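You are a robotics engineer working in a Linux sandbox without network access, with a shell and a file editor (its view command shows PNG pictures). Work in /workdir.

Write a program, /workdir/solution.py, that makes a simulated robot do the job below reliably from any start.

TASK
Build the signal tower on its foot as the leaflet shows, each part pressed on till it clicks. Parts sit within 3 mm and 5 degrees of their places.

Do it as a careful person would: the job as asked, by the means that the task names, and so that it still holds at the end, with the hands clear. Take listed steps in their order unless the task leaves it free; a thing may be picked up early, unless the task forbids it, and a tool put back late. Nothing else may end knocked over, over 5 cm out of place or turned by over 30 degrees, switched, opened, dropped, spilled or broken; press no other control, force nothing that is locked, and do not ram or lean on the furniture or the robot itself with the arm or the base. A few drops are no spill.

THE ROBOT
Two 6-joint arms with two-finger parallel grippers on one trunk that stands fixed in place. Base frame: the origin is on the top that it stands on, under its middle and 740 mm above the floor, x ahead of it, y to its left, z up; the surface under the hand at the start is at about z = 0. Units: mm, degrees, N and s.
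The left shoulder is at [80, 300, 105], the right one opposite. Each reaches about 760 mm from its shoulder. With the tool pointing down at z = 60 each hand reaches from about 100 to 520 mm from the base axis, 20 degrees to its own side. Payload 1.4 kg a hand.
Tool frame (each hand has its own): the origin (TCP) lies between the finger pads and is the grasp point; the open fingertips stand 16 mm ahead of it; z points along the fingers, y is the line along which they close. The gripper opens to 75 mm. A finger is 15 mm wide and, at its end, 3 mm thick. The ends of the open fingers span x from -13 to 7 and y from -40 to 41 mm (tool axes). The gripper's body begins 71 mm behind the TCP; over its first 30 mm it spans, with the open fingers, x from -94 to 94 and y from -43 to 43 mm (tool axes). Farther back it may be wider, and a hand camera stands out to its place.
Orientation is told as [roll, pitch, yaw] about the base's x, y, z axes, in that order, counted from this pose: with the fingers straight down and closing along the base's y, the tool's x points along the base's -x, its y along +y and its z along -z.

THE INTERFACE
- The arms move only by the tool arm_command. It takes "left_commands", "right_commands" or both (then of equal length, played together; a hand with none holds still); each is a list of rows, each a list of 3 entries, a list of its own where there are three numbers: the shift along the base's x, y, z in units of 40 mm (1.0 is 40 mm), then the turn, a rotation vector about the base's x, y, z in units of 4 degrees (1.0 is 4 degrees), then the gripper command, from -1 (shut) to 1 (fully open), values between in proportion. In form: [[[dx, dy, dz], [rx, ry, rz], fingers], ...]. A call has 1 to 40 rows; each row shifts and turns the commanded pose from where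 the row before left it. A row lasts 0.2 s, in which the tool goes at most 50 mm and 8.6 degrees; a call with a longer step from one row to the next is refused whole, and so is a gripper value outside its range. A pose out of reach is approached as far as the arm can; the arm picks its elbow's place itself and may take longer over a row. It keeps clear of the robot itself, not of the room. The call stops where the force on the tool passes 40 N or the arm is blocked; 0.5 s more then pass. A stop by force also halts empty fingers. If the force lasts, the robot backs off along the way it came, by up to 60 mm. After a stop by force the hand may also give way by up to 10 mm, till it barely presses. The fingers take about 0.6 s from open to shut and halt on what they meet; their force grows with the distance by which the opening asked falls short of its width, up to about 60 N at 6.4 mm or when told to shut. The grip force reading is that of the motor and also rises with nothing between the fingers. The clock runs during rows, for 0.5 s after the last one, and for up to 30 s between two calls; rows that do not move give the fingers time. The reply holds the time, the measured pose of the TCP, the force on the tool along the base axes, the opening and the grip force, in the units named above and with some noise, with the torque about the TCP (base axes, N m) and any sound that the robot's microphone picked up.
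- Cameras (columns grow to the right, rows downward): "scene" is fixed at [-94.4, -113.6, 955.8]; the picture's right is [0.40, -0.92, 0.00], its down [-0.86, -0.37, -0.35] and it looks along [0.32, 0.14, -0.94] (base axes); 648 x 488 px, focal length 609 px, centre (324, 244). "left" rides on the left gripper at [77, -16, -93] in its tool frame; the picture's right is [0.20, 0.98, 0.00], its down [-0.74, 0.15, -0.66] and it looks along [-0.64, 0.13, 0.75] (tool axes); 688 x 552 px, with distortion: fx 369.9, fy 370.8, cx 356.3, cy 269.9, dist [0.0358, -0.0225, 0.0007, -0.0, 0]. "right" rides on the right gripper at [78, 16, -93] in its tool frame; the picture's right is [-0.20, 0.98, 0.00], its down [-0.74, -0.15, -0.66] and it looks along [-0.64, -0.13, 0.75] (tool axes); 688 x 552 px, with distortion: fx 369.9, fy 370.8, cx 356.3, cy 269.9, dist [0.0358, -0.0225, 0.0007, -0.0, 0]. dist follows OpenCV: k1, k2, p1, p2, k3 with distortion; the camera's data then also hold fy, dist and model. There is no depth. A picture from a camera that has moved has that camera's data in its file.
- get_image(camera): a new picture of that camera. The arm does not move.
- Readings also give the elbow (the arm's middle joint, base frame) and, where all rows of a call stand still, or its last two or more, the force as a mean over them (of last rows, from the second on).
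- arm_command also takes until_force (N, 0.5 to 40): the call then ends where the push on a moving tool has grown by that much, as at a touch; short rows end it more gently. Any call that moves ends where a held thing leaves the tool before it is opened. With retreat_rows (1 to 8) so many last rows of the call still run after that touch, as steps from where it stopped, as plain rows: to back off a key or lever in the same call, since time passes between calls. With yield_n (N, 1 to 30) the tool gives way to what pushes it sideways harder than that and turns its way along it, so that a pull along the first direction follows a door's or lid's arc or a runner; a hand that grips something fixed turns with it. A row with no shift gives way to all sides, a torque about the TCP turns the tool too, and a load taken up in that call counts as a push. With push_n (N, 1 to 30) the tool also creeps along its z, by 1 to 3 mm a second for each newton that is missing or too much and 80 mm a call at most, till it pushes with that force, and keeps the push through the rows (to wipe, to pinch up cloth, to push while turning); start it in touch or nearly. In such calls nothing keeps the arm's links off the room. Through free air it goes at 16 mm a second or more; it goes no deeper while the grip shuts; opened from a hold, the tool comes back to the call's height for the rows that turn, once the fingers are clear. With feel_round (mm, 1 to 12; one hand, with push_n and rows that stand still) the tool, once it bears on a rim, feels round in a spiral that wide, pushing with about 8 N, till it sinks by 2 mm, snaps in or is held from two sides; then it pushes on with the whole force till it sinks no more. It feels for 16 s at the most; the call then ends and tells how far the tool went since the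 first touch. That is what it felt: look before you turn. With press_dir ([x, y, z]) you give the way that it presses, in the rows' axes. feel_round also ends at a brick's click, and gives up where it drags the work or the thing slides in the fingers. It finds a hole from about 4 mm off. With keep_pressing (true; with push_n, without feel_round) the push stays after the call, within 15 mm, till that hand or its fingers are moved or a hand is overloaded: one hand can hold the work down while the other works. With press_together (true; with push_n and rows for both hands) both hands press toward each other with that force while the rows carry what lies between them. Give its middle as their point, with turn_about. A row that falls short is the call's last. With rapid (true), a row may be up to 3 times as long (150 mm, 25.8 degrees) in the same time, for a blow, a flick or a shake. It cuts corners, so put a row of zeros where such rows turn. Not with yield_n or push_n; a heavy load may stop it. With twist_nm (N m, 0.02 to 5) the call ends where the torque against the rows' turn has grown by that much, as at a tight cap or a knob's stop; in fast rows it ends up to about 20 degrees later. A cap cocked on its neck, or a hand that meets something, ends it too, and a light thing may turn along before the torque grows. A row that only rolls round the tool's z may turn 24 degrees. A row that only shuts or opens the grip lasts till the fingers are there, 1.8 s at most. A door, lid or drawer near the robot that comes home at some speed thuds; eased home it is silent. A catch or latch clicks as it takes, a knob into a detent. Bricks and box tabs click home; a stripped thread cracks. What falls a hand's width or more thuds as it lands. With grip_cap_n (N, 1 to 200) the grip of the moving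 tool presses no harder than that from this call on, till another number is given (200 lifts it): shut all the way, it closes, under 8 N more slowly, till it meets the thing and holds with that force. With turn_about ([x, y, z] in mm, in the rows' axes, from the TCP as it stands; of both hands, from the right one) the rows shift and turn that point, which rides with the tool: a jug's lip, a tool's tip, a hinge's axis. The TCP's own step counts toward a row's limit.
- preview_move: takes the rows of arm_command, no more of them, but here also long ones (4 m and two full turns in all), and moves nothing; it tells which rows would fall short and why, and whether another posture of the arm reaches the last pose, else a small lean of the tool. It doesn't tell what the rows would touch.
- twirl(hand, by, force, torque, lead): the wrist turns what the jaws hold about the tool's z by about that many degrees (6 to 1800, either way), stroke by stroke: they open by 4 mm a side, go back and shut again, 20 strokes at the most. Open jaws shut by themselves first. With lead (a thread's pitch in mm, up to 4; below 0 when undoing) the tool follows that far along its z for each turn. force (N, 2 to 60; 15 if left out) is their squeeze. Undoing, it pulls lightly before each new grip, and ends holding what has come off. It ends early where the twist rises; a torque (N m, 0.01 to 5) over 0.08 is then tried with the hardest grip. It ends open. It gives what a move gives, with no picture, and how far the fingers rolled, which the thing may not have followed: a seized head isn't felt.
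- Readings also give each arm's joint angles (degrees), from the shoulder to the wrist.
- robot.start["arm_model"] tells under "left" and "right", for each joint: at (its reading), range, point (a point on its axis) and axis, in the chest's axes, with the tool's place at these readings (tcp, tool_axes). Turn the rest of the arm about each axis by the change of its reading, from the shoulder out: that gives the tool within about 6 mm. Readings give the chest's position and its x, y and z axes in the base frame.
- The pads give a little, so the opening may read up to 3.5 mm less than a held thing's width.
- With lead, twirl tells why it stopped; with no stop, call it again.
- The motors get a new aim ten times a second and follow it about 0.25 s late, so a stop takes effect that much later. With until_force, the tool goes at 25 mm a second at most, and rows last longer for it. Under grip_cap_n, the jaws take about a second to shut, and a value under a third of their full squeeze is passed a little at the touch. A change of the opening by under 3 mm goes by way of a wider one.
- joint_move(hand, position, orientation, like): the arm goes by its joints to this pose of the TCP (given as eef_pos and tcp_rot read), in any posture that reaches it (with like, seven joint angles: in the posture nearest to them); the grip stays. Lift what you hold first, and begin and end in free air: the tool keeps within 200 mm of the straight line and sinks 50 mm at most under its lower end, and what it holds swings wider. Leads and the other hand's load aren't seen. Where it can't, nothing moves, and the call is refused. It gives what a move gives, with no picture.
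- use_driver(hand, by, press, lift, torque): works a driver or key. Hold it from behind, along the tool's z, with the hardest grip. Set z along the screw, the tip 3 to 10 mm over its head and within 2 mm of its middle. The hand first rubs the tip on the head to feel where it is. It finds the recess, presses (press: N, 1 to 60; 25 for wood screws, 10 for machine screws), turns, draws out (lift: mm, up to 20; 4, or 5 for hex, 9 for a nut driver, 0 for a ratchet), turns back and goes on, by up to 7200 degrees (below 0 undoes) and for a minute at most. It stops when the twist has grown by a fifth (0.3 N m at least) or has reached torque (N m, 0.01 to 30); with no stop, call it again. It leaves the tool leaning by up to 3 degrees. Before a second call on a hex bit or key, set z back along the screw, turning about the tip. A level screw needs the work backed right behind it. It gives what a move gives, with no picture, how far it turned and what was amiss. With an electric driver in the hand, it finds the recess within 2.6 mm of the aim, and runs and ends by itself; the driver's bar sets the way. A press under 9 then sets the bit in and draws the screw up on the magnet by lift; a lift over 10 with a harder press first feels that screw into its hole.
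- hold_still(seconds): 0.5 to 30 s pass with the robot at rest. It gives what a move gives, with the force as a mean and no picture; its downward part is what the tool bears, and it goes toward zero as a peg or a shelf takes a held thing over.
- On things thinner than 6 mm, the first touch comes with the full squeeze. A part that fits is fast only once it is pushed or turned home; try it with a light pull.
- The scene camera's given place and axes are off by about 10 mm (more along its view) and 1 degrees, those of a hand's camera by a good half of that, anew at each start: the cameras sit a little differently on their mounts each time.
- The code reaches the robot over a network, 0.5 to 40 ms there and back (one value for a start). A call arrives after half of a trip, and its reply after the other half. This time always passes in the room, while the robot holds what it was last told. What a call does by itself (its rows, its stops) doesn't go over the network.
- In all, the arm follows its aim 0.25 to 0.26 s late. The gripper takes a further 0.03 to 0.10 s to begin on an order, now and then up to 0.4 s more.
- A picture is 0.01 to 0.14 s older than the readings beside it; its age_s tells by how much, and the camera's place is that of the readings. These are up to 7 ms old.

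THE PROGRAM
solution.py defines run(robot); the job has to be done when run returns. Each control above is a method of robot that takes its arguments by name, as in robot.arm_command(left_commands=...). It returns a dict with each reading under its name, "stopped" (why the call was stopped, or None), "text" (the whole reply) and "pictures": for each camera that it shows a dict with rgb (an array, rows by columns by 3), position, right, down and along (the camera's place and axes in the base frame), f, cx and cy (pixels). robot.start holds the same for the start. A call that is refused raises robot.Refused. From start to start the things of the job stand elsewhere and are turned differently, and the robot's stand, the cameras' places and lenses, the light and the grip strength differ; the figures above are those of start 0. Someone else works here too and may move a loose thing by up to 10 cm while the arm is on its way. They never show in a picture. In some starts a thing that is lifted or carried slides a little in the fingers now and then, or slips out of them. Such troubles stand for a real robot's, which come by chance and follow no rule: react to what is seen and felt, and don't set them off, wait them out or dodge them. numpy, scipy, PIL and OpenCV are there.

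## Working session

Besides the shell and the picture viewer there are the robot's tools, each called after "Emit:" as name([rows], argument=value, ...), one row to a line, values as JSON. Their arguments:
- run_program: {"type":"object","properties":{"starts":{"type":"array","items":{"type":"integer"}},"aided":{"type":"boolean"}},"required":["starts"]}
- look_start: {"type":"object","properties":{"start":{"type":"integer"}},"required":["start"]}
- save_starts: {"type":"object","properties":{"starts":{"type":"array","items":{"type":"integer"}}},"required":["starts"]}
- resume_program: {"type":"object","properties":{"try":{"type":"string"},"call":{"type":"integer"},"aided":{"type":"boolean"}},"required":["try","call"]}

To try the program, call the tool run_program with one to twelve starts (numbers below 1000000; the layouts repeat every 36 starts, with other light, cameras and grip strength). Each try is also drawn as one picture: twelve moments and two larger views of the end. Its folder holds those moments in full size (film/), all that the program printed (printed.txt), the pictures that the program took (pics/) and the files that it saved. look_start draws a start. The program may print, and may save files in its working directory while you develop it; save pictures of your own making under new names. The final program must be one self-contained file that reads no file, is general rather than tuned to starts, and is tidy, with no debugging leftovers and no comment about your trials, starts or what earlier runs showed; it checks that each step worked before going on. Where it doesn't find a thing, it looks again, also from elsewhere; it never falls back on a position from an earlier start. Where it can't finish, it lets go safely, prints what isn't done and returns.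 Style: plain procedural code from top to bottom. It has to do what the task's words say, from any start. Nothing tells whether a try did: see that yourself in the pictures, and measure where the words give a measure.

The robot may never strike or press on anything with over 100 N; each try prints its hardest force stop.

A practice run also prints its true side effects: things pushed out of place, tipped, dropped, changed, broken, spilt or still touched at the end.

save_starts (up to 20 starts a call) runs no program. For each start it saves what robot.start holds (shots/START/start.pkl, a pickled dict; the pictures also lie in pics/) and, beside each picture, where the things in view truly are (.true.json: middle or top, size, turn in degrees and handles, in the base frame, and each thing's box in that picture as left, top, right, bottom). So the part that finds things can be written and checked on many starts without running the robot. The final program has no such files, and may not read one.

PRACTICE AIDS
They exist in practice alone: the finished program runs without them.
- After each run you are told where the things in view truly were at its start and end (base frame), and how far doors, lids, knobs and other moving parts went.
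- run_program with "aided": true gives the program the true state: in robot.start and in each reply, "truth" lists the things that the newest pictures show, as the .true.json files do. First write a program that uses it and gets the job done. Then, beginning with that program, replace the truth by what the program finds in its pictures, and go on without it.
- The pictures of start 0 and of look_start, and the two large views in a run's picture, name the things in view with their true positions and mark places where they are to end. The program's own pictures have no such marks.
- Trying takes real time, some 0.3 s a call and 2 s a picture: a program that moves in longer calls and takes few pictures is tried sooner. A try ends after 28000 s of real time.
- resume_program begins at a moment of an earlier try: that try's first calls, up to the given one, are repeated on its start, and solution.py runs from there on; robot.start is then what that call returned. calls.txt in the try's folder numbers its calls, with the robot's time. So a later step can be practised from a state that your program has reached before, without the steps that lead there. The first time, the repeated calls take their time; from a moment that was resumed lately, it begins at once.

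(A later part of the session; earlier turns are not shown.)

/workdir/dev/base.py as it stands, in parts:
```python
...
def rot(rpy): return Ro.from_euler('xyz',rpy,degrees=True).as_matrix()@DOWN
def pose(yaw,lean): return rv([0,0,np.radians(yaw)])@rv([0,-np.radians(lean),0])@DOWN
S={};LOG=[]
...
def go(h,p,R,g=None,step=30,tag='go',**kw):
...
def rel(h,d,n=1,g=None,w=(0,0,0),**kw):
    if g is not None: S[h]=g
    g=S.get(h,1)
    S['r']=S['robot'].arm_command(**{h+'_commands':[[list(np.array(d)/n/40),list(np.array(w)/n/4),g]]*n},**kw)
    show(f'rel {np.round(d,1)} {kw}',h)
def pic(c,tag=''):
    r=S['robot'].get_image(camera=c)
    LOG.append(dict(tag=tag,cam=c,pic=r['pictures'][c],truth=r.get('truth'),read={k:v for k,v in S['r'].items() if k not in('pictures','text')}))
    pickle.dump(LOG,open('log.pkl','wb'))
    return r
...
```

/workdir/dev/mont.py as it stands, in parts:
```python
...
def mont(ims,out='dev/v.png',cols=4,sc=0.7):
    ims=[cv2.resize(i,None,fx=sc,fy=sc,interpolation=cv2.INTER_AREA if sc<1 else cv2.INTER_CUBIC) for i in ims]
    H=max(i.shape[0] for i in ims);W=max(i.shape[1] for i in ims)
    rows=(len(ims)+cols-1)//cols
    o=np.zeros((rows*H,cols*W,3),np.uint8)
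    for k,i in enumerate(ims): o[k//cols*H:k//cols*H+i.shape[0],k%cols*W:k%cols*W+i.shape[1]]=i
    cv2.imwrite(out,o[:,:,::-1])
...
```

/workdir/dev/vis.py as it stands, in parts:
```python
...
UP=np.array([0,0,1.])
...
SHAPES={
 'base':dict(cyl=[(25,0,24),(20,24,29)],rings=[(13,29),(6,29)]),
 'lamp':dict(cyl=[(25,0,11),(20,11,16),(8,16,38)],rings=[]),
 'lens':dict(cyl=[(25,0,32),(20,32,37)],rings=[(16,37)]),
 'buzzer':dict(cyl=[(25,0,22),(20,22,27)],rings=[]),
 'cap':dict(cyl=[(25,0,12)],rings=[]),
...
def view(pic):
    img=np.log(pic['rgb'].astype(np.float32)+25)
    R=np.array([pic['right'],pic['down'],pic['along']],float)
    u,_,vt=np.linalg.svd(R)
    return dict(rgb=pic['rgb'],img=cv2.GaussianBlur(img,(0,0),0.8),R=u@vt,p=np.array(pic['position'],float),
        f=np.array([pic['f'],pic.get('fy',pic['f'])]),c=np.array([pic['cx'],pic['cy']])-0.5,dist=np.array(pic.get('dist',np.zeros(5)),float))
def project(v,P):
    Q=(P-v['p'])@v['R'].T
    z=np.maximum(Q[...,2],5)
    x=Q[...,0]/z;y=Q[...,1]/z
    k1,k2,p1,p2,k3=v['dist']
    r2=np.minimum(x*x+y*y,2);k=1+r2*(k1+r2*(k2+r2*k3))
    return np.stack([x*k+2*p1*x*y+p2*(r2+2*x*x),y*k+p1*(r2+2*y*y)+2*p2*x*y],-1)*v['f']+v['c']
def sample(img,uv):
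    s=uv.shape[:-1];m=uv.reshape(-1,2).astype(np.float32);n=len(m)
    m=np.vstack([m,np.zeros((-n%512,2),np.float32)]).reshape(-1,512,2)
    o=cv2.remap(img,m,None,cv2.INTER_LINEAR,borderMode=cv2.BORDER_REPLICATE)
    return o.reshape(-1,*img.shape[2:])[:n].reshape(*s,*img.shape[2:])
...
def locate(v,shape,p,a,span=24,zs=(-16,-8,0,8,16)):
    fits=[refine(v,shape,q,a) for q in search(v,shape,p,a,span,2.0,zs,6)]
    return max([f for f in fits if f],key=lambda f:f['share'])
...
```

View /workdir/dev/v.png

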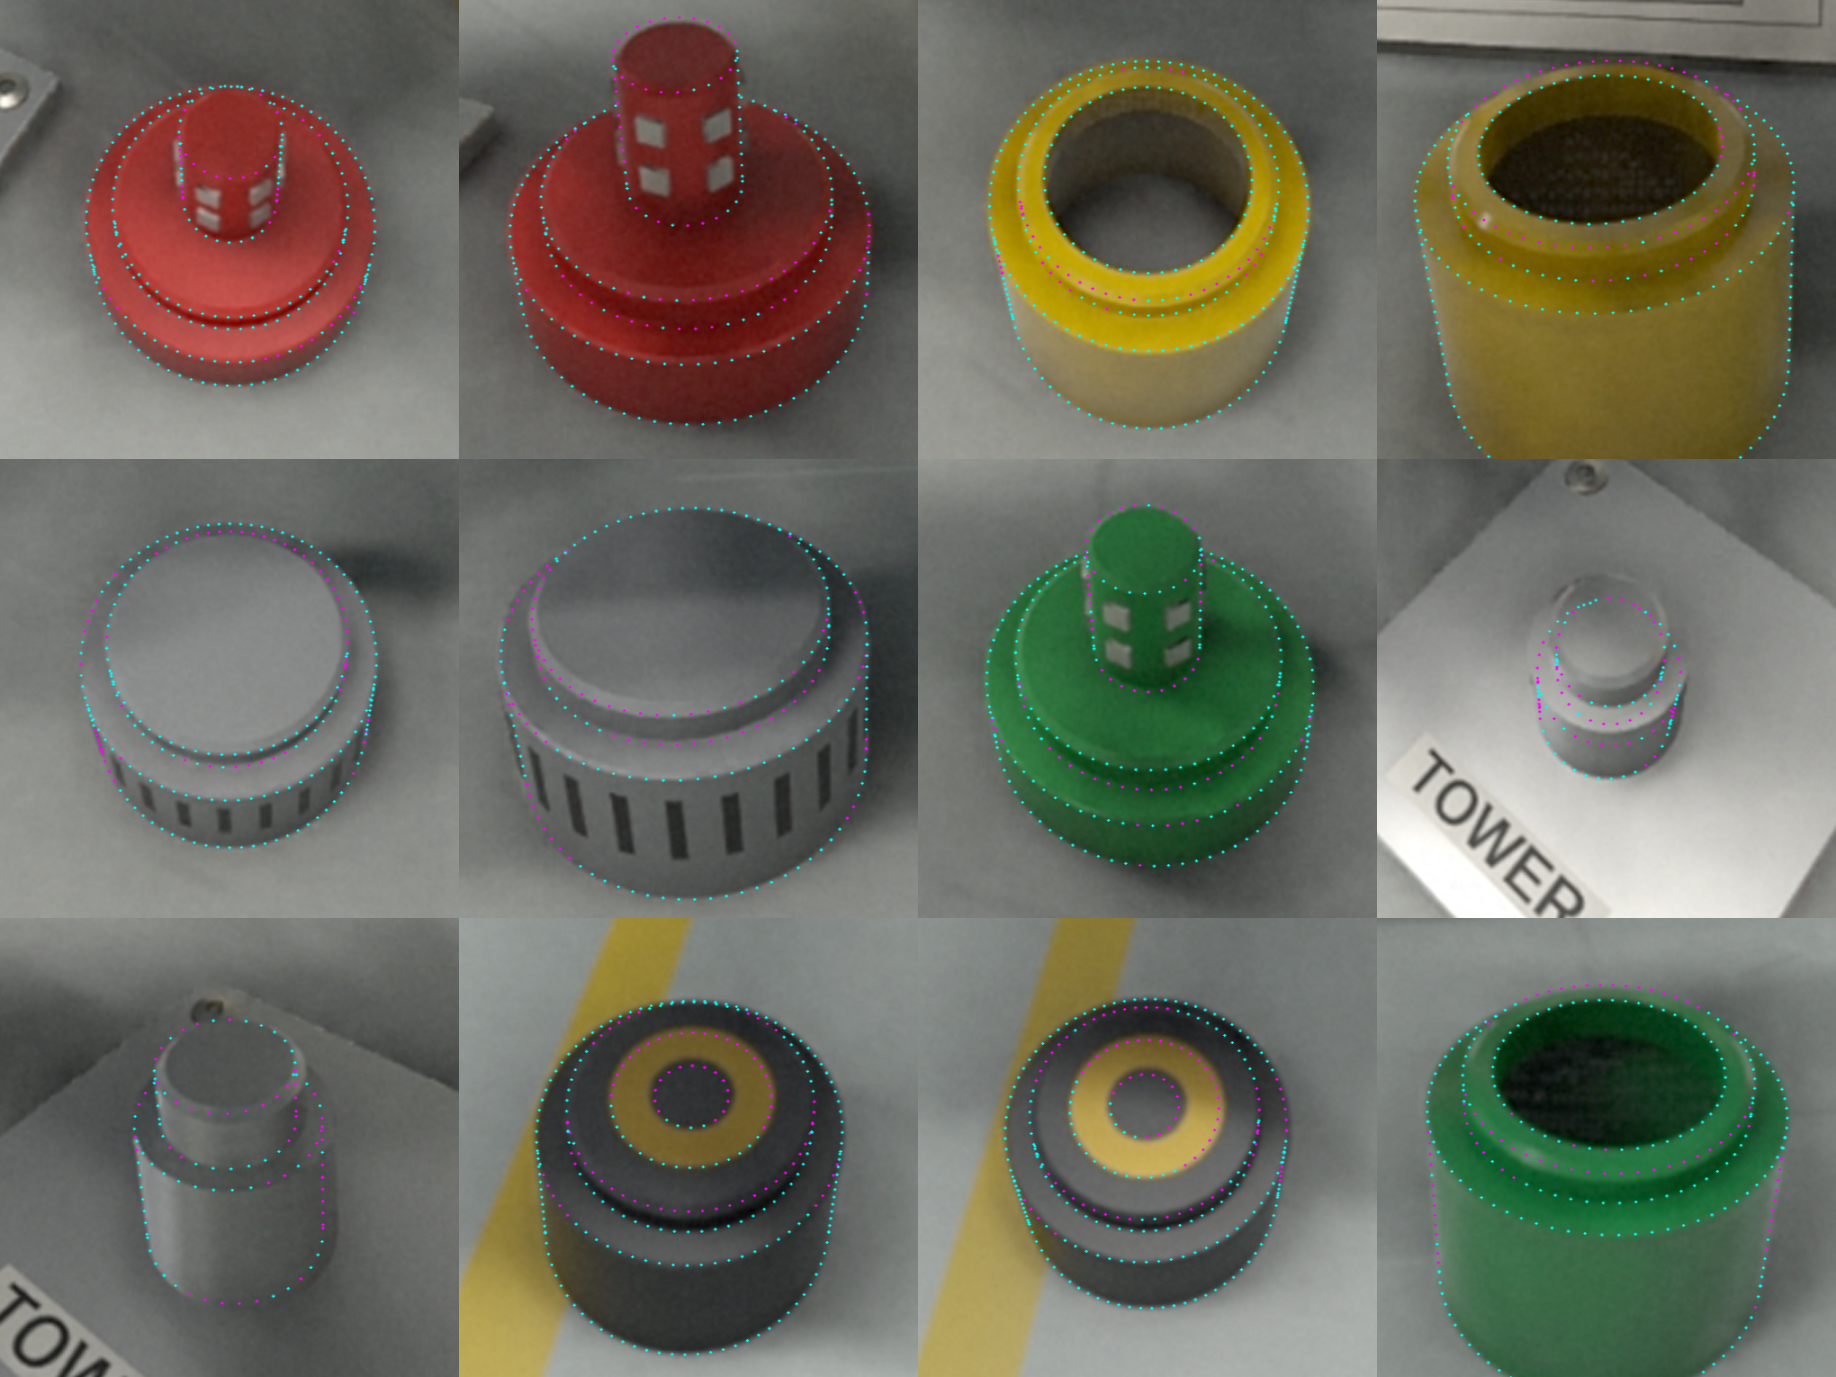

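```bash
cd /workdir; cat > dev/t2.py <<'E'
import sys;sys.path.insert(0,'dev')
from vis import *;from mont import mont;import pickle,json,time
L=pickle.load(open('runs/005_start1/log.pkl','rb'))
T={x['name']:np.array(x['centre'])*[1,1,0] for x in json.load(open('shots/1/pics/000_scene.true.json'))['things']}
# rectified views of the plate, camera corrected by the red lamp
ims=[]
for i in (0,1,2,18,22):
    v=view(L[i]['pic']);f=locate(v,SHAPES['lamp'],T['red lamp unit'],UP)
    Q=Ro.align_vectors([f['a']],[UP])[0].as_matrix()
    print(i,f['p']-T['red lamp unit'],f['a'],f['share'])
    for z in (5,):
        g=np.stack(np.meshgrid(np.arange(350,230,-.2),np.arange(30,-90,-.2),indexing='ij'),-1)
        P=(np.concatenate([g,g[...,:1]*0+z],-1)-T['red lamp unit'])@Q.T+f['p']
        im=sample(v['rgb'],project(v,P)).copy()
        im[::50,::5]=(255,255,0);im[::5,::50]=(255,255,0)
        ims.append(im)
v=view(L[19]['pic']);ims.append(cv2.resize(v['rgb'][::-1,::-1][320:470,270:420],(600,600),interpolation=cv2.INTER_CUBIC))
mont(ims,cols=3,sc=0.9)
E
python3 dev/t2.py
```

```text
0 [-1.03029718 -9.56870908  6.8675424 ] [0.0148774  0.04349306 0.99894295] 0.8438661710037175
1 [-1.29674842 -7.01081817  2.73575324] [0.01453198 0.02821746 0.99949617] 0.7165354330708661
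2 [-2.70345747 -8.34438899  2.55295355] [0.01165382 0.02758735 0.99955146] 0.7559055118110236
18 [ -2.43849517 -11.60381862  10.67299885] [-0.01122545  0.05094596  0.99863832] 0.7553191489361702
22 [-1.32458176 -9.7432894   9.39548237] [-0.01814584  0.03531212  0.99921158] 0.751219512195122
```

View /workdir/dev/v.png

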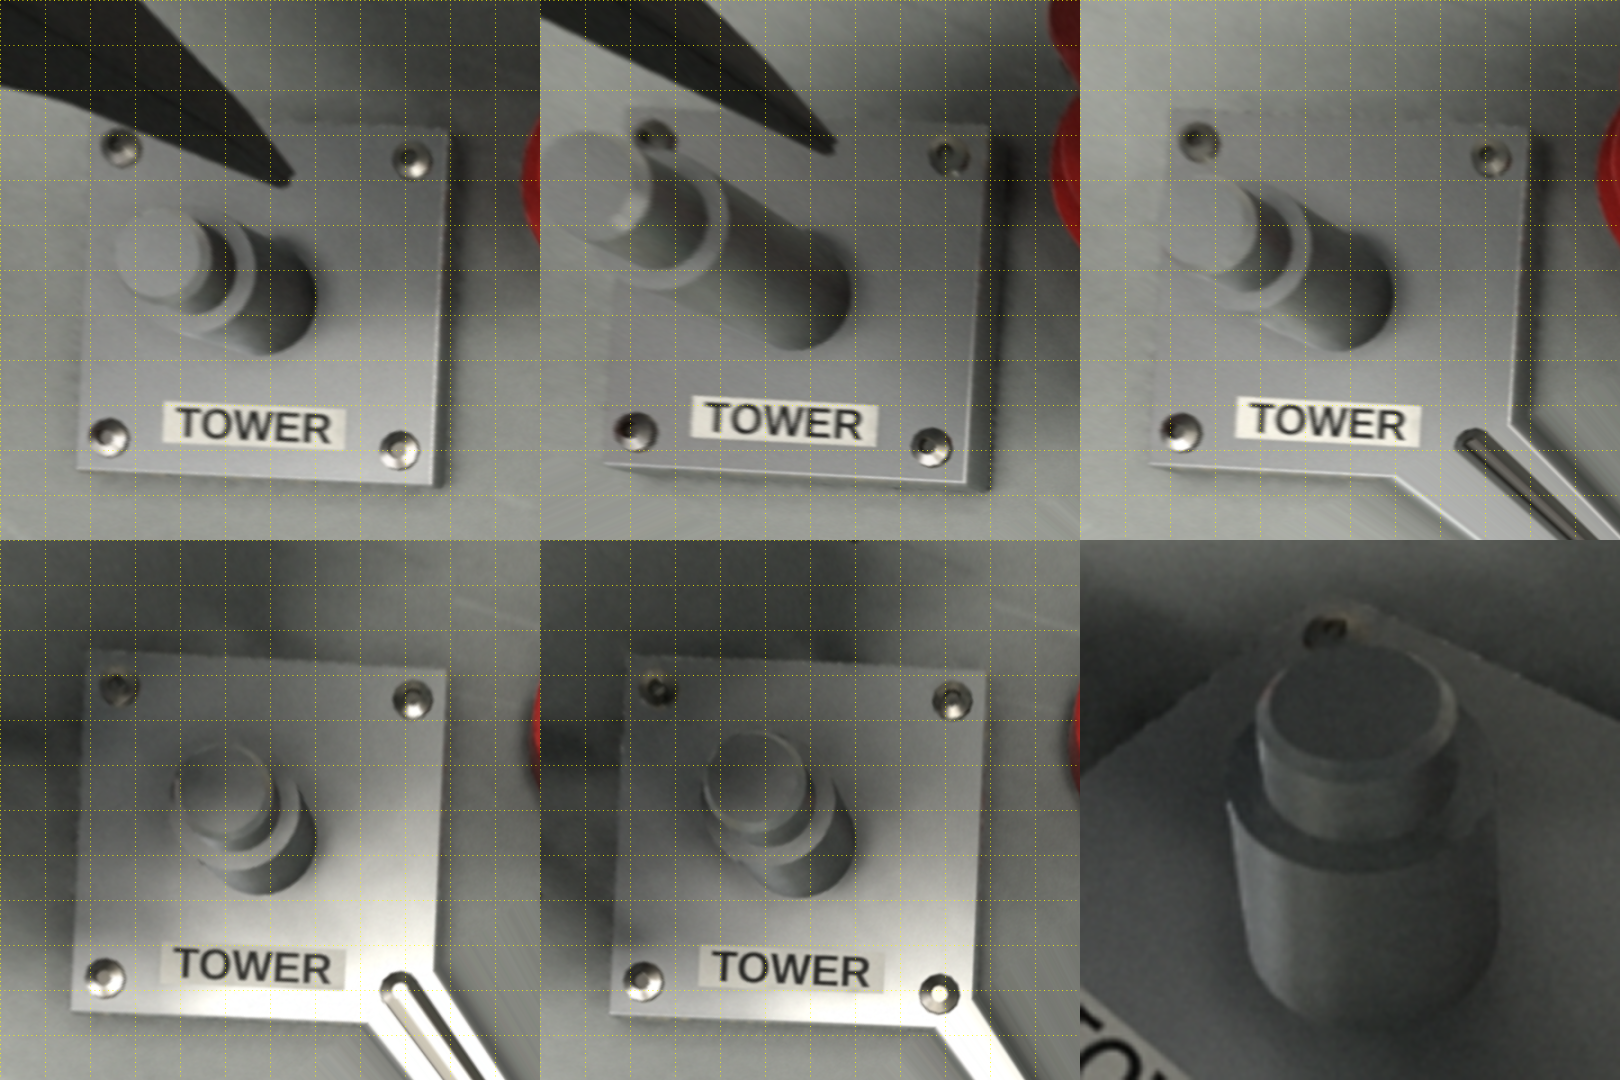

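```bash
cd /workdir; cat > dev/vis.py <<'E'
import numpy as np, cv2
from scipy.spatial.transform import Rotation as Ro
UP=np.array([0,0,1.])
def unit(v): return v/np.linalg.norm(v,axis=-1,keepdims=True)
def rv(v): return Ro.from_rotvec(v).as_matrix()
def circle(r,z,step=2.0,x=0,y=0):
    t=np.linspace(0,2*np.pi,max(int(2*np.pi*r/step),8),endpoint=False)
    return np.c_[x+r*np.cos(t),y+r*np.sin(t),0*t+z,-np.sin(t),np.cos(t),0*t]
def line(a,b,step=2.0):
    a=np.array(a,float);d=np.array(b)-a;n=max(int(np.linalg.norm(d)/step),1)
    return np.c_[a+np.outer((np.arange(n)+.5)/n,d),np.tile(unit(d),(n,1))]
def plate(h=5,w=40,s=32.5,sr=4.3):
    c=[(1,1),(-1,1),(-1,-1),(1,-1)]
    return np.vstack([line((w*c[i-1][0],w*c[i-1][1],h),(w*c[i][0],w*c[i][1],h),2.5) for i in range(4)]+[circle(sr,h+.3,2,s*x,s*y) for x,y in c])
def mk(cyl,rings,marks=None):
    return dict(cyl=cyl,rings=rings,marks=marks)
def spig(h,r=20,c=.4): return [(r,h),(r-c,h+5-c)]
SHAPES={
 'base':mk([(25,0,24),(19.8,24,28.6)],[(25,0),(25,24),(20,24),(19.6,28.6),(13,29),(6,29)]),
 'lamp':mk([(25,0,11),(19.8,11,15.6),(8,16,38)],[(25,0),(25,11),(20,11),(19.6,15.6),(8,16),(8,38)]),
 'lens':mk([(25,0,32),(19.8,32,36.6)],[(25,0),(25,32),(20,32),(19.6,36.6),(16,37)]),
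 'buzzer':mk([(25,0,22),(19.8,22,26.6)],[(25,0),(25,22),(20,22),(19.6,26.6)]),
 'cap':mk([(25,0,12)],[(25,0),(25,12)]),
 'foot':mk([(12,5,25),(9,25,34)],[(12,5),(12,25),(9,25),(8.6,34.5)],plate()),
}
def view(pic):
    img=np.log(pic['rgb'].astype(np.float32)+25)
    R=np.array([pic['right'],pic['down'],pic['along']],float)
    u,_,vt=np.linalg.svd(R)
    return dict(rgb=pic['rgb'],img=cv2.GaussianBlur(img,(0,0),0.8),R=u@vt,p=np.array(pic['position'],float),
        f=np.array([pic['f'],pic.get('fy',pic['f'])]),c=np.array([pic['cx'],pic['cy']])-0.5,dist=np.array(pic.get('dist',np.zeros(5)),float))
def project(v,P):
    Q=(P-v['p'])@v['R'].T
    z=np.maximum(Q[...,2],5)
    x=Q[...,0]/z;y=Q[...,1]/z
    k1,k2,p1,p2,k3=v['dist']
    r2=np.minimum(x*x+y*y,2);k=1+r2*(k1+r2*(k2+r2*k3))
    return np.stack([x*k+2*p1*x*y+p2*(r2+2*x*x),y*k+p1*(r2+2*y*y)+2*p2*x*y],-1)*v['f']+v['c']
def rays(v,uv):
    K=np.array([[v['f'][0],0,v['c'][0]],[0,v['f'][1],v['c'][1]],[0,0,1]])
    x=cv2.undistortPoints(np.array(uv,float).reshape(-1,1,2),K,v['dist']).reshape(-1,2)
    return unit(np.c_[x,np.ones(len(x))]@v['R'])
def sample(img,uv):
    s=uv.shape[:-1];m=uv.reshape(-1,2).astype(np.float32);n=len(m)
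    m=np.vstack([m,np.zeros((-n%512,2),np.float32)]).reshape(-1,512,2)
    o=cv2.remap(img,m,None,cv2.INTER_LINEAR,borderMode=cv2.BORDER_REPLICATE)
    return o.reshape(-1,*img.shape[2:])[:n].reshape(*s,*img.shape[2:])
def hidden(P,eye,cyls):
    d=eye-P;out=np.zeros(len(P),bool)
    A=(d[:,:2]**2).sum(1)+1e-9;B=(d[:,:2]*P[:,:2]).sum(1);dz=np.where(np.abs(d[:,2])<1e-6,1e-6,d[:,2])
    for r,z0,z1 in cyls:
        disc=B*B-A*((P[:,:2]**2).sum(1)-(r-0.3)**2);s=np.sqrt(np.maximum(disc,0))
        ta=(z0+.1-P[:,2])/dz;tb=(z1-.3-P[:,2])/dz
        lo=np.maximum(np.maximum((-B-s)/A,np.minimum(ta,tb)),1e-3);hi=np.minimum((-B+s)/A,np.maximum(ta,tb))
        out|=(disc>0)&(hi>lo+1e-3)
    return out
def outline(shape,eye,step=2.0):
    E=[circle(r,z,step) for r,z in shape['rings']]
    d=np.hypot(eye[0],eye[1]);b=np.arctan2(eye[1],eye[0])
    for r,z0,z1 in shape['cyl']:
        w=np.arccos(min(r/max(d,1e-3),1))
        E.append(np.vstack([line((r*np.cos(t),r*np.sin(t),z0+.5),(r*np.cos(t),r*np.sin(t),z1-.5),step) for t in (b-w,b+w)]))
    if shape['marks'] is not None: E.append(shape['marks'])
    K=np.concatenate([np.full(len(e),k) for k,e in enumerate(E)]);E=np.vstack(E)
    ok=~hidden(E[:,:3],eye,shape['cyl'])
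    return E[ok,:3],E[ok,3:],K[ok]
def placed(v,shape,p,R,step=2.0):
    P,T,K=outline(shape,(v['p']-p)@R,step)
    P=P@R.T+p;uv=project(v,P);t=unit(project(v,P+0.2*T@R.T)-uv+1e-9)
    h,w=v['img'].shape[:2]
    ok=(uv[:,0]>3)&(uv[:,1]>3)&(uv[:,0]<w-4)&(uv[:,1]<h-4)
    if 'mask' in v: ok&=sample(v['mask'],uv)<0.5
    return P[ok],uv[ok],np.c_[t[:,1],-t[:,0]][ok],K[ok]
def edges(v,uv,n,reach):
    o=np.arange(-reach-1.5,reach+1.6,0.5)
    t=np.c_[-n[:,1],n[:,0]]
    pr=sum(sample(v['img'],uv[:,None]+n[:,None]*o[None,:,None]+s*t[:,None]) for s in (-1.5,0,1.5))/3
    g=np.linalg.norm(pr[:,2:]-pr[:,:-2],axis=2);o=o[1:-1]
    peak=(g[:,1:-1]>=g[:,2:])&(g[:,1:-1]>g[:,:-2])
    val=np.sqrt(g[:,1:-1])*peak*np.exp(-0.5*(o[1:-1]/(0.6*reach+0.5))**2)
    i=val.argmax(1)+1;j=np.arange(len(uv))
    a,b,c=g[j,i-1],g[j,i],g[j,i+1]
    off=o[i]+0.25*np.clip((a-c)/np.minimum(a-2*b+c,-1e-6),-1,1)
    return off,np.where(val.max(1)>0,b,0)
def refine(v,shape,p,R,R0=None,tilt_sd=5,reaches=(6,4,3,2,2,1.5,1.5)):
    R0=R if R0 is None else R0
    for reach in reaches:
        P,uv,n,K=placed(v,shape,p,R)
        if len(P)<20: return None
        off,g=edges(v,uv,n,reach)
        moves=[np.tile(e,(len(P),1)) for e in np.eye(3)]+[np.cross(e,P-p)*np.pi/180 for e in R.T]
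        Jm=np.array([((project(v,P+0.1*m)-uv)*n).sum(1)*10 for m in moves]).T
        prior=1/np.array([30,30,30,tilt_sd,tilt_sd,10]);goal=np.r_[0,0,0,np.degrees(np.cross(R[:,2],R0[:,2])@R)]
        x=np.zeros(6)
        for it in range(6):
            w=np.clip(g/0.08,0,1)**2/(1+((off-Jm@x)/(0.3*reach))**2)**2*0.5
            H=Jm.T@(Jm*w[:,None])+np.diag(prior**2)
            x=np.linalg.solve(H,Jm.T@(w*off)+prior**2*goal)
        p=p+x[:3];R=R@rv(np.radians(x[3:]))
    res=off-Jm@x
    return dict(p=p,R=R,a=R[:,2],share=np.mean((np.abs(res)<0.9)&(g>0.025)),cov=np.linalg.inv(H),n=len(P),res=res,K=K,g=g,uv=uv,nrm=n,J=Jm,w=w,P=P)
def search(v,shape,p,R,span,step,zs=(0,),keep=4):
    P,uv,n,K=placed(v,shape,p,R,3.0)
    r=np.arange(-span,span+.01,step)
    D=np.array([(x,y,z) for z in zs for x in r for y in r if x*x+y*y<=span*span+1])@R.T
    px=step*v['f'][0]/np.linalg.norm(p-v['p'])
    img=cv2.GaussianBlur(v['img'],(0,0),max(0.35*px,0.3))
    U=project(v,P[None]+D[:,None]);d=max(0.5*px,1)
    t=np.c_[-n[:,1],n[:,0]]
    gn=np.linalg.norm(sample(img,U+d*n)-sample(img,U-d*n),axis=2)
    gt=np.linalg.norm(sample(img,U+d*t)-sample(img,U-d*t),axis=2)
    s=((gn-gt)/(gn+gt+0.06)).mean(1)
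    out=[]
    for i in np.argsort(-s):
        if all(np.linalg.norm(D[i]-o)>2.2*step for o in out): out.append(D[i])
        if len(out)==keep: break
    return [p+o for o in out]
def locate(v,shape,p,R=np.eye(3),span=24,zs=(-16,-8,0,8,16),tilt_sd=5):
    fits=[refine(v,shape,q,R,tilt_sd=tilt_sd) for q in search(v,shape,p,R,span,2.0,zs,6)]
    return max([f for f in fits if f],key=lambda f:f['share'])
def draw(v,fs,sc=3,half=110):
    fs=fs if isinstance(fs,list) else [fs]
    U=np.vstack([f['uv'] for f in fs]);c=((U.min(0)+U.max(0))/2).round()
    M=np.array([[-sc,0,sc*(c[0]+half)],[0,-sc,sc*(c[1]+half)]],float)
    im=cv2.warpAffine((255*(v['rgb']/255.)**0.7).astype(np.uint8),M,(int(2*half*sc),int(2*half*sc)),flags=cv2.INTER_CUBIC)
    for f in fs:
      for u,r,g in zip(f['uv']@M[:,:2].T+M[:,2],f['res'],f['g']):
        cv2.circle(im,(int(u[0]*8),int(u[1]*8)),8,(0,255,255) if abs(r)<0.9 and g>0.025 else (255,0,255),-1,cv2.LINE_AA,3)
    return im
E
cat > dev/dims.py <<'E'
import sys;sys.path.insert(0,'dev')
from vis import *
def fitdims(shape,obs,fixed,iters=6):
    """obs: list of [view,p,R]; returns refined rings and cylinder radii"""
    nr=len(shape['rings']);nc=len(shape['cyl']);N=2*nr+nc
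    for it in range(iters):
        H=np.eye(N)*0.3;b=np.zeros(N)
        for o in obs:
            v=o[0];f=refine(v,shape,o[1],o[2],reaches=(3,2.5,2.5) if it<3 else (2,2));o[1],o[2]=f['p'],f['R']
            Q=(f['P']-f['p'])@f['R'];rad=unit(Q*[1,1,0])@f['R'].T
            jr=((project(v,f['P']+.1*rad)-f['uv'])*f['nrm']).sum(1)*10;jz=((project(v,f['P']+.1*f['a'])-f['uv'])*f['nrm']).sum(1)*10
            A=np.zeros((len(Q),N))
            for k in range(nr): m=f['K']==k;A[m,2*k]=jr[m];A[m,2*k+1]=jz[m]
            for k in range(nc): m=f['K']==nr+k;A[m,2*nr+k]=jr[m]
            w=f['w'][:,None];B=f['J'].T@(A*w)
            H+=A.T@(A*w)-B.T@f['cov']@B;b+=A.T@(f['w']*f['res'])
        for k in fixed: H[k,k]+=1e6
        x=np.linalg.solve(H,b)
        shape['rings']=[(r+x[2*k],z+x[2*k+1]) for k,(r,z) in enumerate(shape['rings'])]
        shape['cyl']=[(r+x[2*nr+k],a,c) for k,(r,a,c) in enumerate(shape['cyl'])]
    print(np.round(shape['rings'],2).tolist(),np.round(shape['cyl'],2).tolist())
if __name__=='__main__':
    from mont import mont;import pickle,json
    L=pickle.load(open('runs/005_start1/log.pkl','rb'))
    T={x['name']:np.array(x['centre'])*[1,1,0] for x in json.load(open('shots/1/pics/000_scene.true.json'))['things']};T['foot']=np.array([284,-28,0.])
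    ims=[]
    for k in ('base','lamp','lens','buzzer','foot'):
        obs=[]
        for i,l in enumerate(L):
            if k in l['tag'] and i!=23:
                v=view(l['pic']);f=locate(v,SHAPES[k],T[l['tag']]);obs.append([v,f['p'],f['R']])
        print(k);fitdims(SHAPES[k],obs,[0,1] if k!='foot' else [])
        if k=='foot':
            for o in obs:
                f=refine(o[0],SHAPES[k],o[1],o[2]);ims.append(draw(o[0],f,1.5,150));print(f['p'].round(1),np.degrees(f['a'][:2]).round(1),f['share'])
    mont(ims,cols=4,sc=1)
E
python3 dev/dims.py
```

```text
base
[[25.0, -0.0], [25.05, 23.52], [20.37, 24.56], [19.56, 29.46], [13.48, 29.19], [6.74, 28.99]] [[24.98, 0.0, 24.0], [19.11, 24.0, 28.6]]
lamp
[[25.0, -0.0], [25.19, 11.32], [20.23, 12.15], [20.12, 15.63], [8.22, 17.23], [7.98, 37.02]] [[25.06, 0.0, 11.0], [20.16, 11.0, 15.6], [8.07, 16.0, 38.0]]
lens
[[25.0, 0.0], [24.6, 31.38], [20.02, 31.77], [20.06, 35.54], [15.69, 36.61]] [[25.01, 0.0, 32.0], [20.03, 32.0, 36.6]]
buzzer
[[25.0, 0.0], [25.06, 21.01], [20.02, 21.62], [20.03, 25.3]] [[24.88, 0.0, 22.0], [19.99, 22.0, 26.6]]
foot
[[12.65, 5.1], [12.34, 25.05], [8.95, 25.22], [8.67, 34.17]] [[12.14, 5.0, 25.0], [8.91, 25.0, 34.0]]
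[281.4 -39.2   5.9] [-0.6  2. ] 0.7985865724381626
[276.7 -39.    6.8] [-0.2  0.8] 0.5954198473282443
[280.9 -39.    4. ] [0.7 2.1] 0.6968503937007874
[280.  -34.3   4.5] [0.4 0.9] 0.7301038062283737
[281.7 -37.2   6.4] [-0.7  2. ] 0.7636986301369864
[284.7 -46.8   5.9] [-1.4  2.7] 0.5729166666666666
[282.9 -43.8   7.6] [-0.5  3.2] 0.6470588235294118
```

View /workdir/dev/v.png

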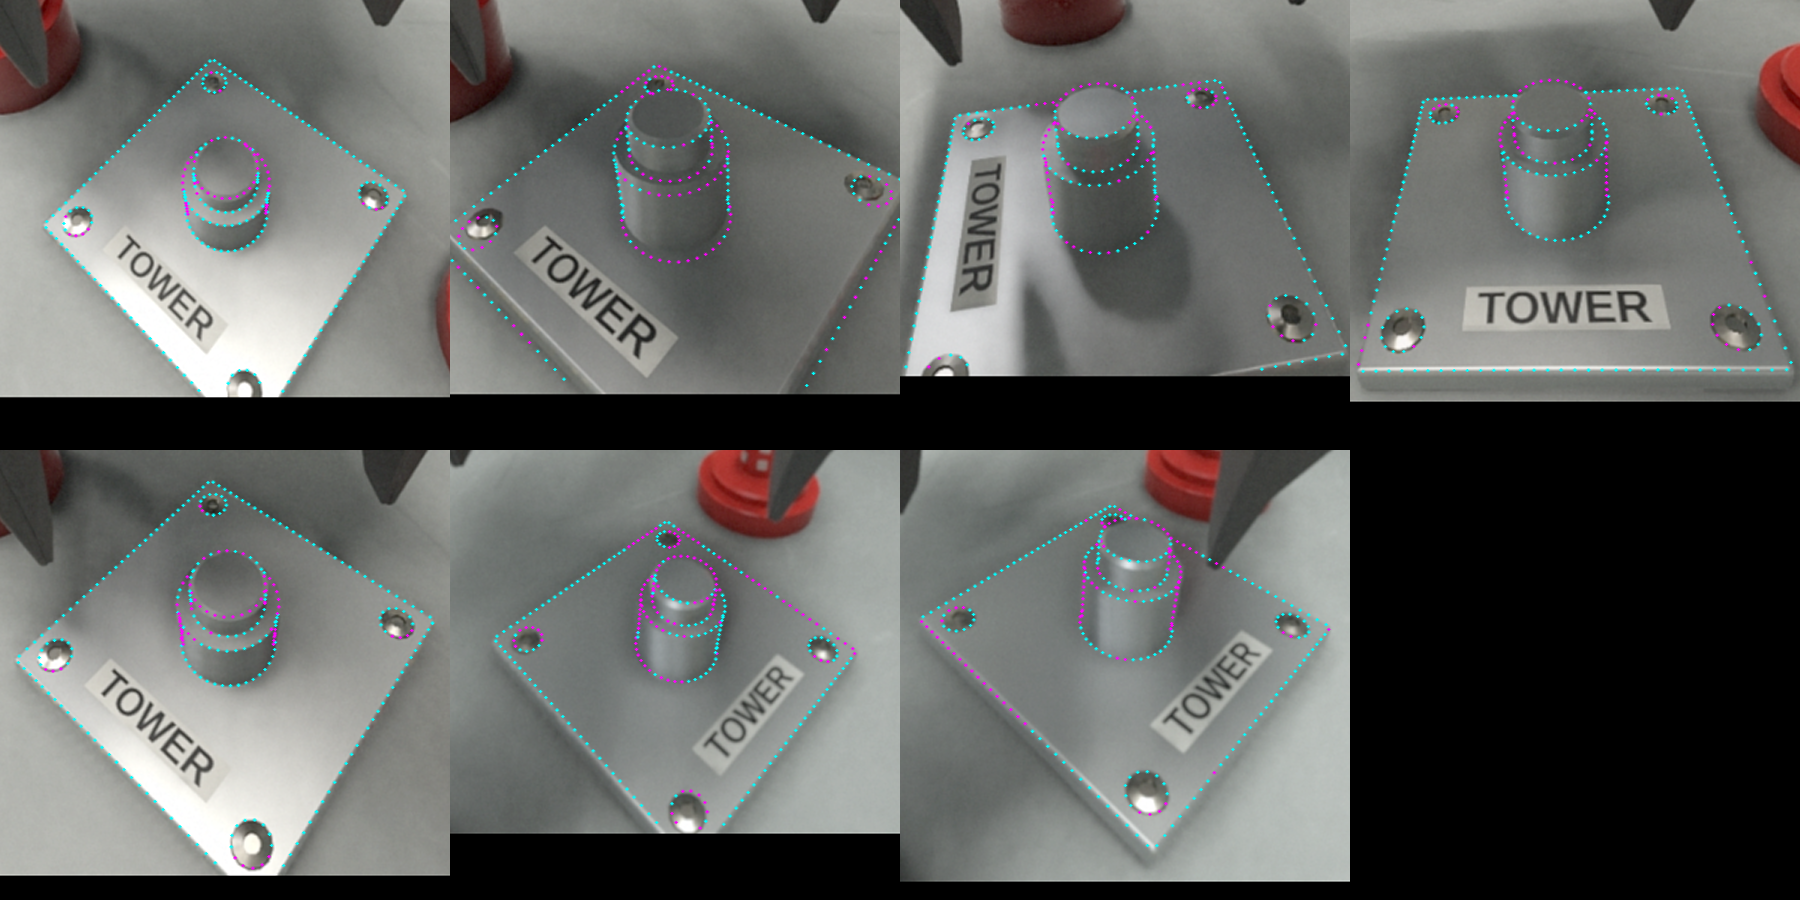

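```bash
cd /workdir; cat > dev/t3.py <<'E'
import sys;sys.path.insert(0,'dev')
from vis import *;from kin import rot;from mont import mont;import pickle
ims=[]
for s in range(12):
    st=pickle.load(open(f'shots/{s}/start.pkl','rb'))
    for h in ('left','right'):
        v=view(st['pictures'][h]);R=rot(st[h+'_tcp_rot']);p=np.array(st[h+'_eef_pos'])
        print(s,h,((v['p']-p)@R).round(1),(v['R']@R)[2].round(3),(v['R']@R)[0].round(3),v['f'],v['c'],end=' | ' if h=='left' else '\n')
        im=(255*(v['rgb']/255.)**0.6).astype(np.uint8)
        for y in (-37.5,37.5):
            u=project(v,np.array([0,y,16])@R.T+p);cv2.circle(im,tuple(u.round().astype(int)),2,(255,0,255),-1)
        ims.append(im[150:350,200:530])
mont(ims,cols=6,sc=.9)
E
python3 dev/t3.py
cat dev/base.py - > solution.py <<'E'
def run(robot):
    S['robot']=robot;S['r']=robot.start
    h='right'
    go(h,[300,-200,130],pose(20,0))
    for g in (1,0.6,0.33,-0.2,-0.6,-1):
        rel(h,[0,0,0],4,g);pic(h,f'gap')
    rel(h,[0,0,0],4,1)
    go('left',[300,280,150],pose(-20,20))
    go('left',[280,130,170],pose(-70,40))
    for yaw in (90,45,0,-45):
        go(h,[300,-110,130],pose(yaw,0));pic('left',f'yaw{yaw}');pic('scene')
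    rel(h,[0,0,0],4,-1);pic('left','shut')
E
```

```text
0 left [ 78.1 -15.6 -94.4] [-0.642  0.134  0.755] [ 0.204  0.979 -0.001] [369.9 370.8] [355.8 269.4] | 0 right [ 77.7  16.4 -93.3] [-0.643 -0.133  0.755] [-0.201  0.98   0.001] [369.9 370.8] [355.8 269.4]
1 left [ 78.3 -15.7 -94.7] [-0.644  0.135  0.753] [ 0.204  0.979 -0.001] [369.9 370.8] [355.8 269.4] | 1 right [ 78.1  16.7 -93. ] [-0.645 -0.132  0.753] [-0.202  0.979 -0.001] [369.9 370.8] [355.8 269.4]
2 left [ 78.5 -16.6 -94.5] [-0.642  0.135  0.754] [ 0.205  0.979 -0.001] [369.9 370.8] [355.8 269.4] | 2 right [ 78.1  16.1 -93.1] [-0.643 -0.132  0.755] [-0.202  0.979 -0.001] [369.9 370.8] [355.8 269.4]
3 left [ 76.9 -16.7 -94.1] [-0.642  0.134  0.755] [ 0.203  0.979 -0.001] [369.9 370.8] [355.8 269.4] | 3 right [ 77.5  15.8 -93.2] [-0.642 -0.132  0.755] [-0.202  0.979 -0.   ] [369.9 370.8] [355.8 269.4]
4 left [ 78.6 -16.  -94.6] [-0.644  0.134  0.754] [ 0.201  0.979 -0.002] [369.9 370.8] [355.8 269.4] | 4 right [ 78.1  16.5 -93.2] [-0.644 -0.133  0.753] [-0.204  0.979 -0.002] [369.9 370.8] [355.8 269.4]
5 left [ 77.4 -17.  -94.3] [-0.642  0.133  0.755] [ 0.203  0.979 -0.   ] [369.9 370.8] [355.8 269.4] | 5 right [ 77.9  15.4 -93.2] [-0.642 -0.133  0.755] [-0.202  0.979  0.   ] [369.9 370.8] [355.8 269.4]
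6 left [ 76.3 -16.5 -94.5] [-0.643  0.134  0.754] [ 0.203  0.979 -0.   ] [369.9 370.8] [355.8 269.4] | 6 right [ 77.1  15.4 -93.4] [-0.644 -0.132  0.754] [-0.201  0.98   0.   ] [369.9 370.8] [355.8 269.4]
7 left [ 78.7 -16.6 -94.6] [-0.643  0.133  0.754] [0.204 0.979 0.001] [369.9 370.8] [355.8 269.4] | 7 right [ 78.3  16.2 -93.3] [-0.643 -0.133  0.755] [-0.202  0.979  0.001] [369.9 370.8] [355.8 269.4]
8 left [ 77.  -15.4 -94.8] [-0.642  0.134  0.755] [ 0.203  0.979 -0.001] [369.9 370.8] [355.8 269.4] | 8 right [ 76.8  16.1 -93.3] [-0.643 -0.133  0.754] [-0.203  0.979  0.   ] [369.9 370.8] [355.8 269.4]
9 left [ 78.3 -15.4 -94.5] [-0.642  0.131  0.755] [0.202 0.979 0.001] [369.9 370.8] [355.8 269.4] | 9 right [ 77.5  16.7 -93.1] [-0.643 -0.134  0.754] [-0.203  0.979  0.001] [369.9 370.8] [355.8 269.4]
10 left [ 77.1 -15.3 -94.1] [-0.642  0.132  0.755] [ 0.202  0.979 -0.   ] [369.9 370.8] [355.8 269.4] | 10 right [ 76.9  16.1 -93.3] [-0.642 -0.134  0.755] [-0.204  0.979  0.   ] [369.9 370.8] [355.8 269.4]
11 left [ 78.4 -16.9 -94.4] [-0.644  0.134  0.753] [0.204 0.979 0.   ] [369.9 370.8] [355.8 269.4] | 11 right [ 78.3  15.8 -93.1] [-0.643 -0.133  0.755] [-0.202  0.979  0.001] [369.9 370.8] [355.8 269.4]
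```

View /workdir/dev/v.png

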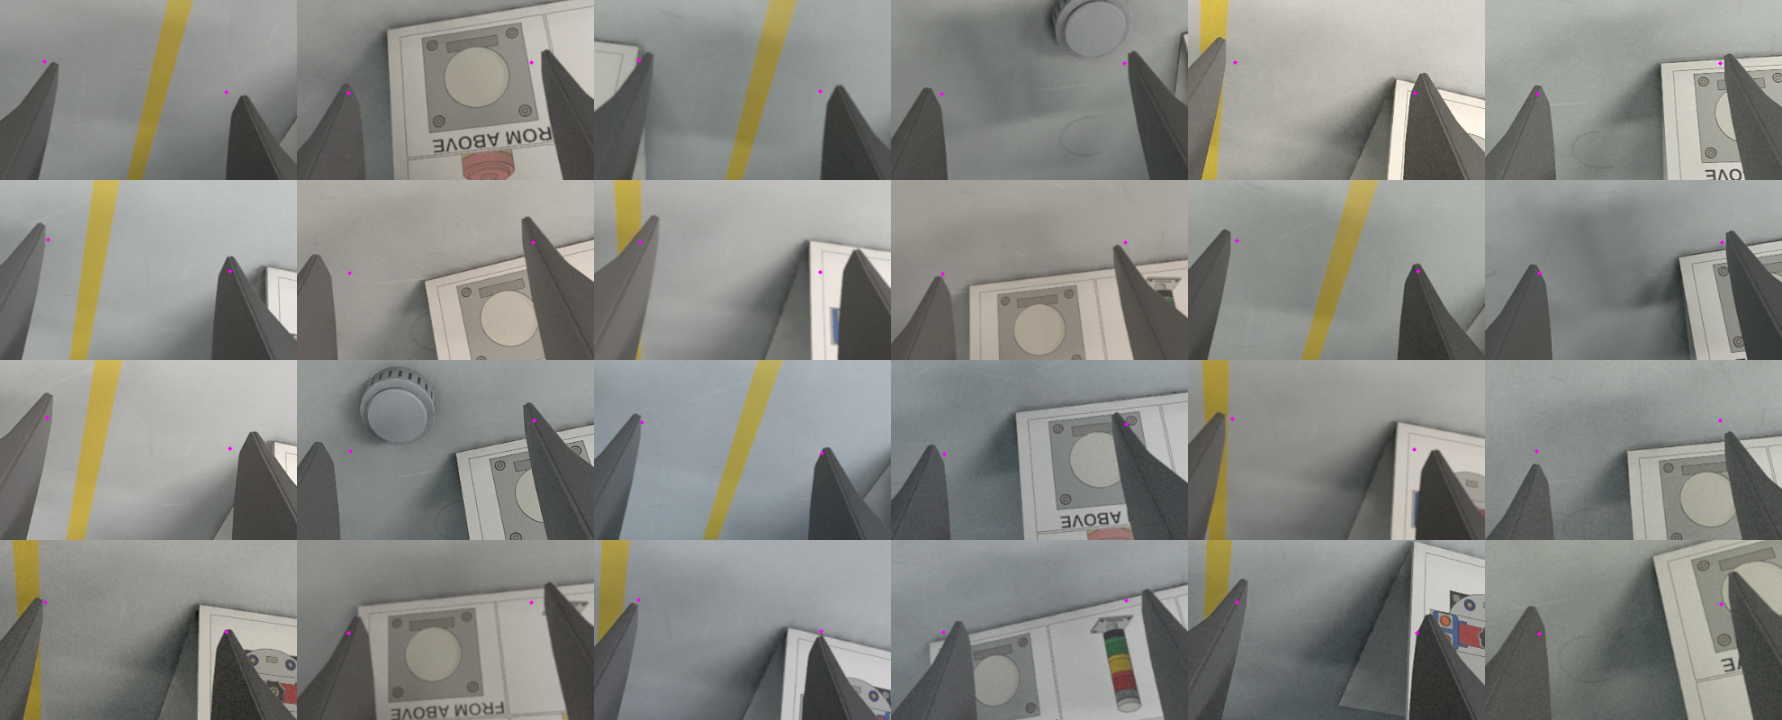

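Emit:
run_program(starts=[16])

```text
start 16: the program ran to its end; ended at 28 s after 30 calls; force stops 0; side effects: none; picture: runs/006_start16/film.png
truly, at the start (base frame, mm): black terminal base middle [138.0, 214.0, 15.0], turned 32.0 degrees; green lamp unit middle [194.0, 60.0, 19.0], turned -32.0 degrees; green lens middle [282.0, 147.0, 19.0], turned 156.0 degrees; yellow lamp unit middle [428.0, 94.0, 19.0], turned 167.0 degrees; yellow lens middle [106.0, -53.0, 19.0], turned 20.0 degrees; red lamp unit middle [336.0, 62.0, 19.0], turned 62.0 degrees; red lens middle [106.0, -130.0, 19.0], turned -100.0 degrees; grey buzzer middle [214.0, -118.0, 14.0], turned -83.0 degrees; white top cap middle [447.0, 236.0, 9.0], turned -124.0 degrees; orange finger pin middle [320.0, 405.0, 24.0], turned -90.0 degrees; orange finger pin middle [320.0, 445.0, 24.0], turned -90.0 degrees; orange finger pin middle [320.0, 525.0, 24.0], turned -90.0 degrees; brass air fitting middle [225.0, 462.0, 20.0], turned -90.0 degrees; brass air fitting middle [225.0, 508.0, 20.0], turned -90.0 degrees; leaflet middle [588.0, -40.0, 133.0], turned -92.0 degrees; leaflet middle [549.0, 670.0, 133.0], turned -90.0 degrees
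truly, at the end (base frame, mm): black terminal base middle [138.0, 214.0, 15.0], turned 32.0 degrees; green lamp unit middle [194.0, 60.0, 19.0], turned -32.0 degrees; green lens middle [282.0, 147.0, 19.0], turned 156.0 degrees; yellow lamp unit middle [428.0, 94.0, 19.0], turned 167.0 degrees; yellow lens middle [106.0, -53.0, 19.0], turned 20.0 degrees; red lamp unit middle [336.0, 62.0, 19.0], turned 62.0 degrees; red lens middle [106.0, -130.0, 19.0], turned -100.0 degrees; grey buzzer middle [214.0, -118.0, 14.0], turned -83.0 degrees; white top cap middle [447.0, 236.0, 9.0], turned -124.0 degrees; leaflet middle [588.0, -40.0, 133.0], turned -92.0 degrees; orange finger pin middle [320.0, 445.0, 24.0], turned -90.0 degrees; orange finger pin middle [320.0, 485.0, 24.0], turned -90.0 degrees; brass air fitting middle [225.0, 508.0, 20.0], turned -90.0 degrees; orange finger pin middle [320.0, 525.0, 24.0], turned -90.0 degrees
go [ 300 -200  130] 1.6 [301.7, -200.7, 129.7] [0.1, 0.1, 20.2] F [3.3, 1.7, 1.2] gap 75.0 0.1 
rel [0 0 0] {} 2.9 [300.7, -200.9, 129.6] [0.1, 0.2, 20.2] F [1.1, 0.6, 1.1] gap 75.0 0.1 
rel [0 0 0] {} 4.4 [300.5, -201.0, 129.5] [0.2, 0.0, 20.2] F [-0.1, -1.3, -1.2] gap 60.0 0.0 
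rel [0 0 0] {} 5.9 [300.4, -201.0, 129.5] [0.2, 0.0, 20.2] F [0.1, -1.1, -0.4] gap 49.9 0.0 
rel [0 0 0] {} 7.5 [300.3, -200.9, 129.5] [0.2, 0.0, 20.2] F [0.7, 0.1, 0.0] gap 29.9 0.1 
rel [0 0 0] {} 9.0 [300.3, -200.9, 129.5] [0.2, 0.0, 20.2] F [0.0, 0.7, 0.2] gap 15.0 0.1 
rel [0 0 0] {} 10.5 [300.3, -200.9, 129.5] [0.2, 0.0, 20.2] F [-0.3, -0.4, -0.1] gap 0.0 43.4 
rel [0 0 0] {} 12.3 [300.3, -200.9, 129.5] [0.2, 0.0, 20.2] F [-0.3, 0.6, 0.1] gap 74.5 0.0 
go [300 280 150] 13.8 [297.8, 280.7, 150.5] [-0.1, -19.3, -19.4] F [1.6, 0.4, 1.0] gap 75.0 0.1 
go [280 130 170] 16.3 [281.8, 129.1, 170.3] [0.1, -40.6, -70.1] F [-0.5, 1.8, -0.7] gap 75.0 0.1 
go [ 300 -110  130] 19.2 [299.9, -108.8, 130.6] [-0.1, -0.5, 89.5] F [-2.0, -2.1, -1.8] gap 74.5 0.1 
go [ 300 -110  130] 21.4 [299.3, -110.9, 129.6] [0.0, 0.1, 45.8] F [-2.6, -2.2, -1.4] gap 74.5 0.0 
go [ 300 -110  130] 23.6 [299.8, -110.2, 129.1] [-0.3, 0.5, 0.2] F [1.8, 1.8, 0.8] gap 74.5 0.1 
go [ 300 -110  130] 25.7 [299.6, -109.7, 130.5] [0.0, 0.0, -44.9] F [2.4, 2.2, 1.2] gap 74.5 0.1 
rel [0 0 0] {} 27.5 [299.9, -110.0, 131.1] [0.1, 0.0, -45.3] F [-1.8, 0.3, -1.5] gap 0.0 43.9
```

```bash
cd /workdir; cat > dev/t4.py <<'E'
import sys;sys.path.insert(0,'dev')
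from vis import *;from kin import rot;from mont import mont;import pickle
L=pickle.load(open('runs/006_start16/log.pkl','rb'))
ims=[]
for i in (6,8,10,12,14,2):
    v=view(L[i]['pic']);r=L[i]['read'];R=rot(r['right_tcp_rot']);p=np.array(r['right_eef_pos'])
    im=(255*(v['rgb']/255.)**0.55).astype(np.uint8)
    if i!=2:
      for z in (16,0,-30,-71,-101):
        for x in range(-100,101,20):
            u=project(v,np.array([x,0,z])@R.T+p);cv2.circle(im,tuple(u.round().astype(int)),2,(255,0,255),-1)
            u=project(v,np.array([0,x,z])@R.T+p);cv2.circle(im,tuple(u.round().astype(int)),2,(0,255,255),-1)
    ims.append(im[::-1,::-1])
mont(ims,cols=3,sc=.95)
E
python3 dev/t4.py
```

```text
(no output)
```

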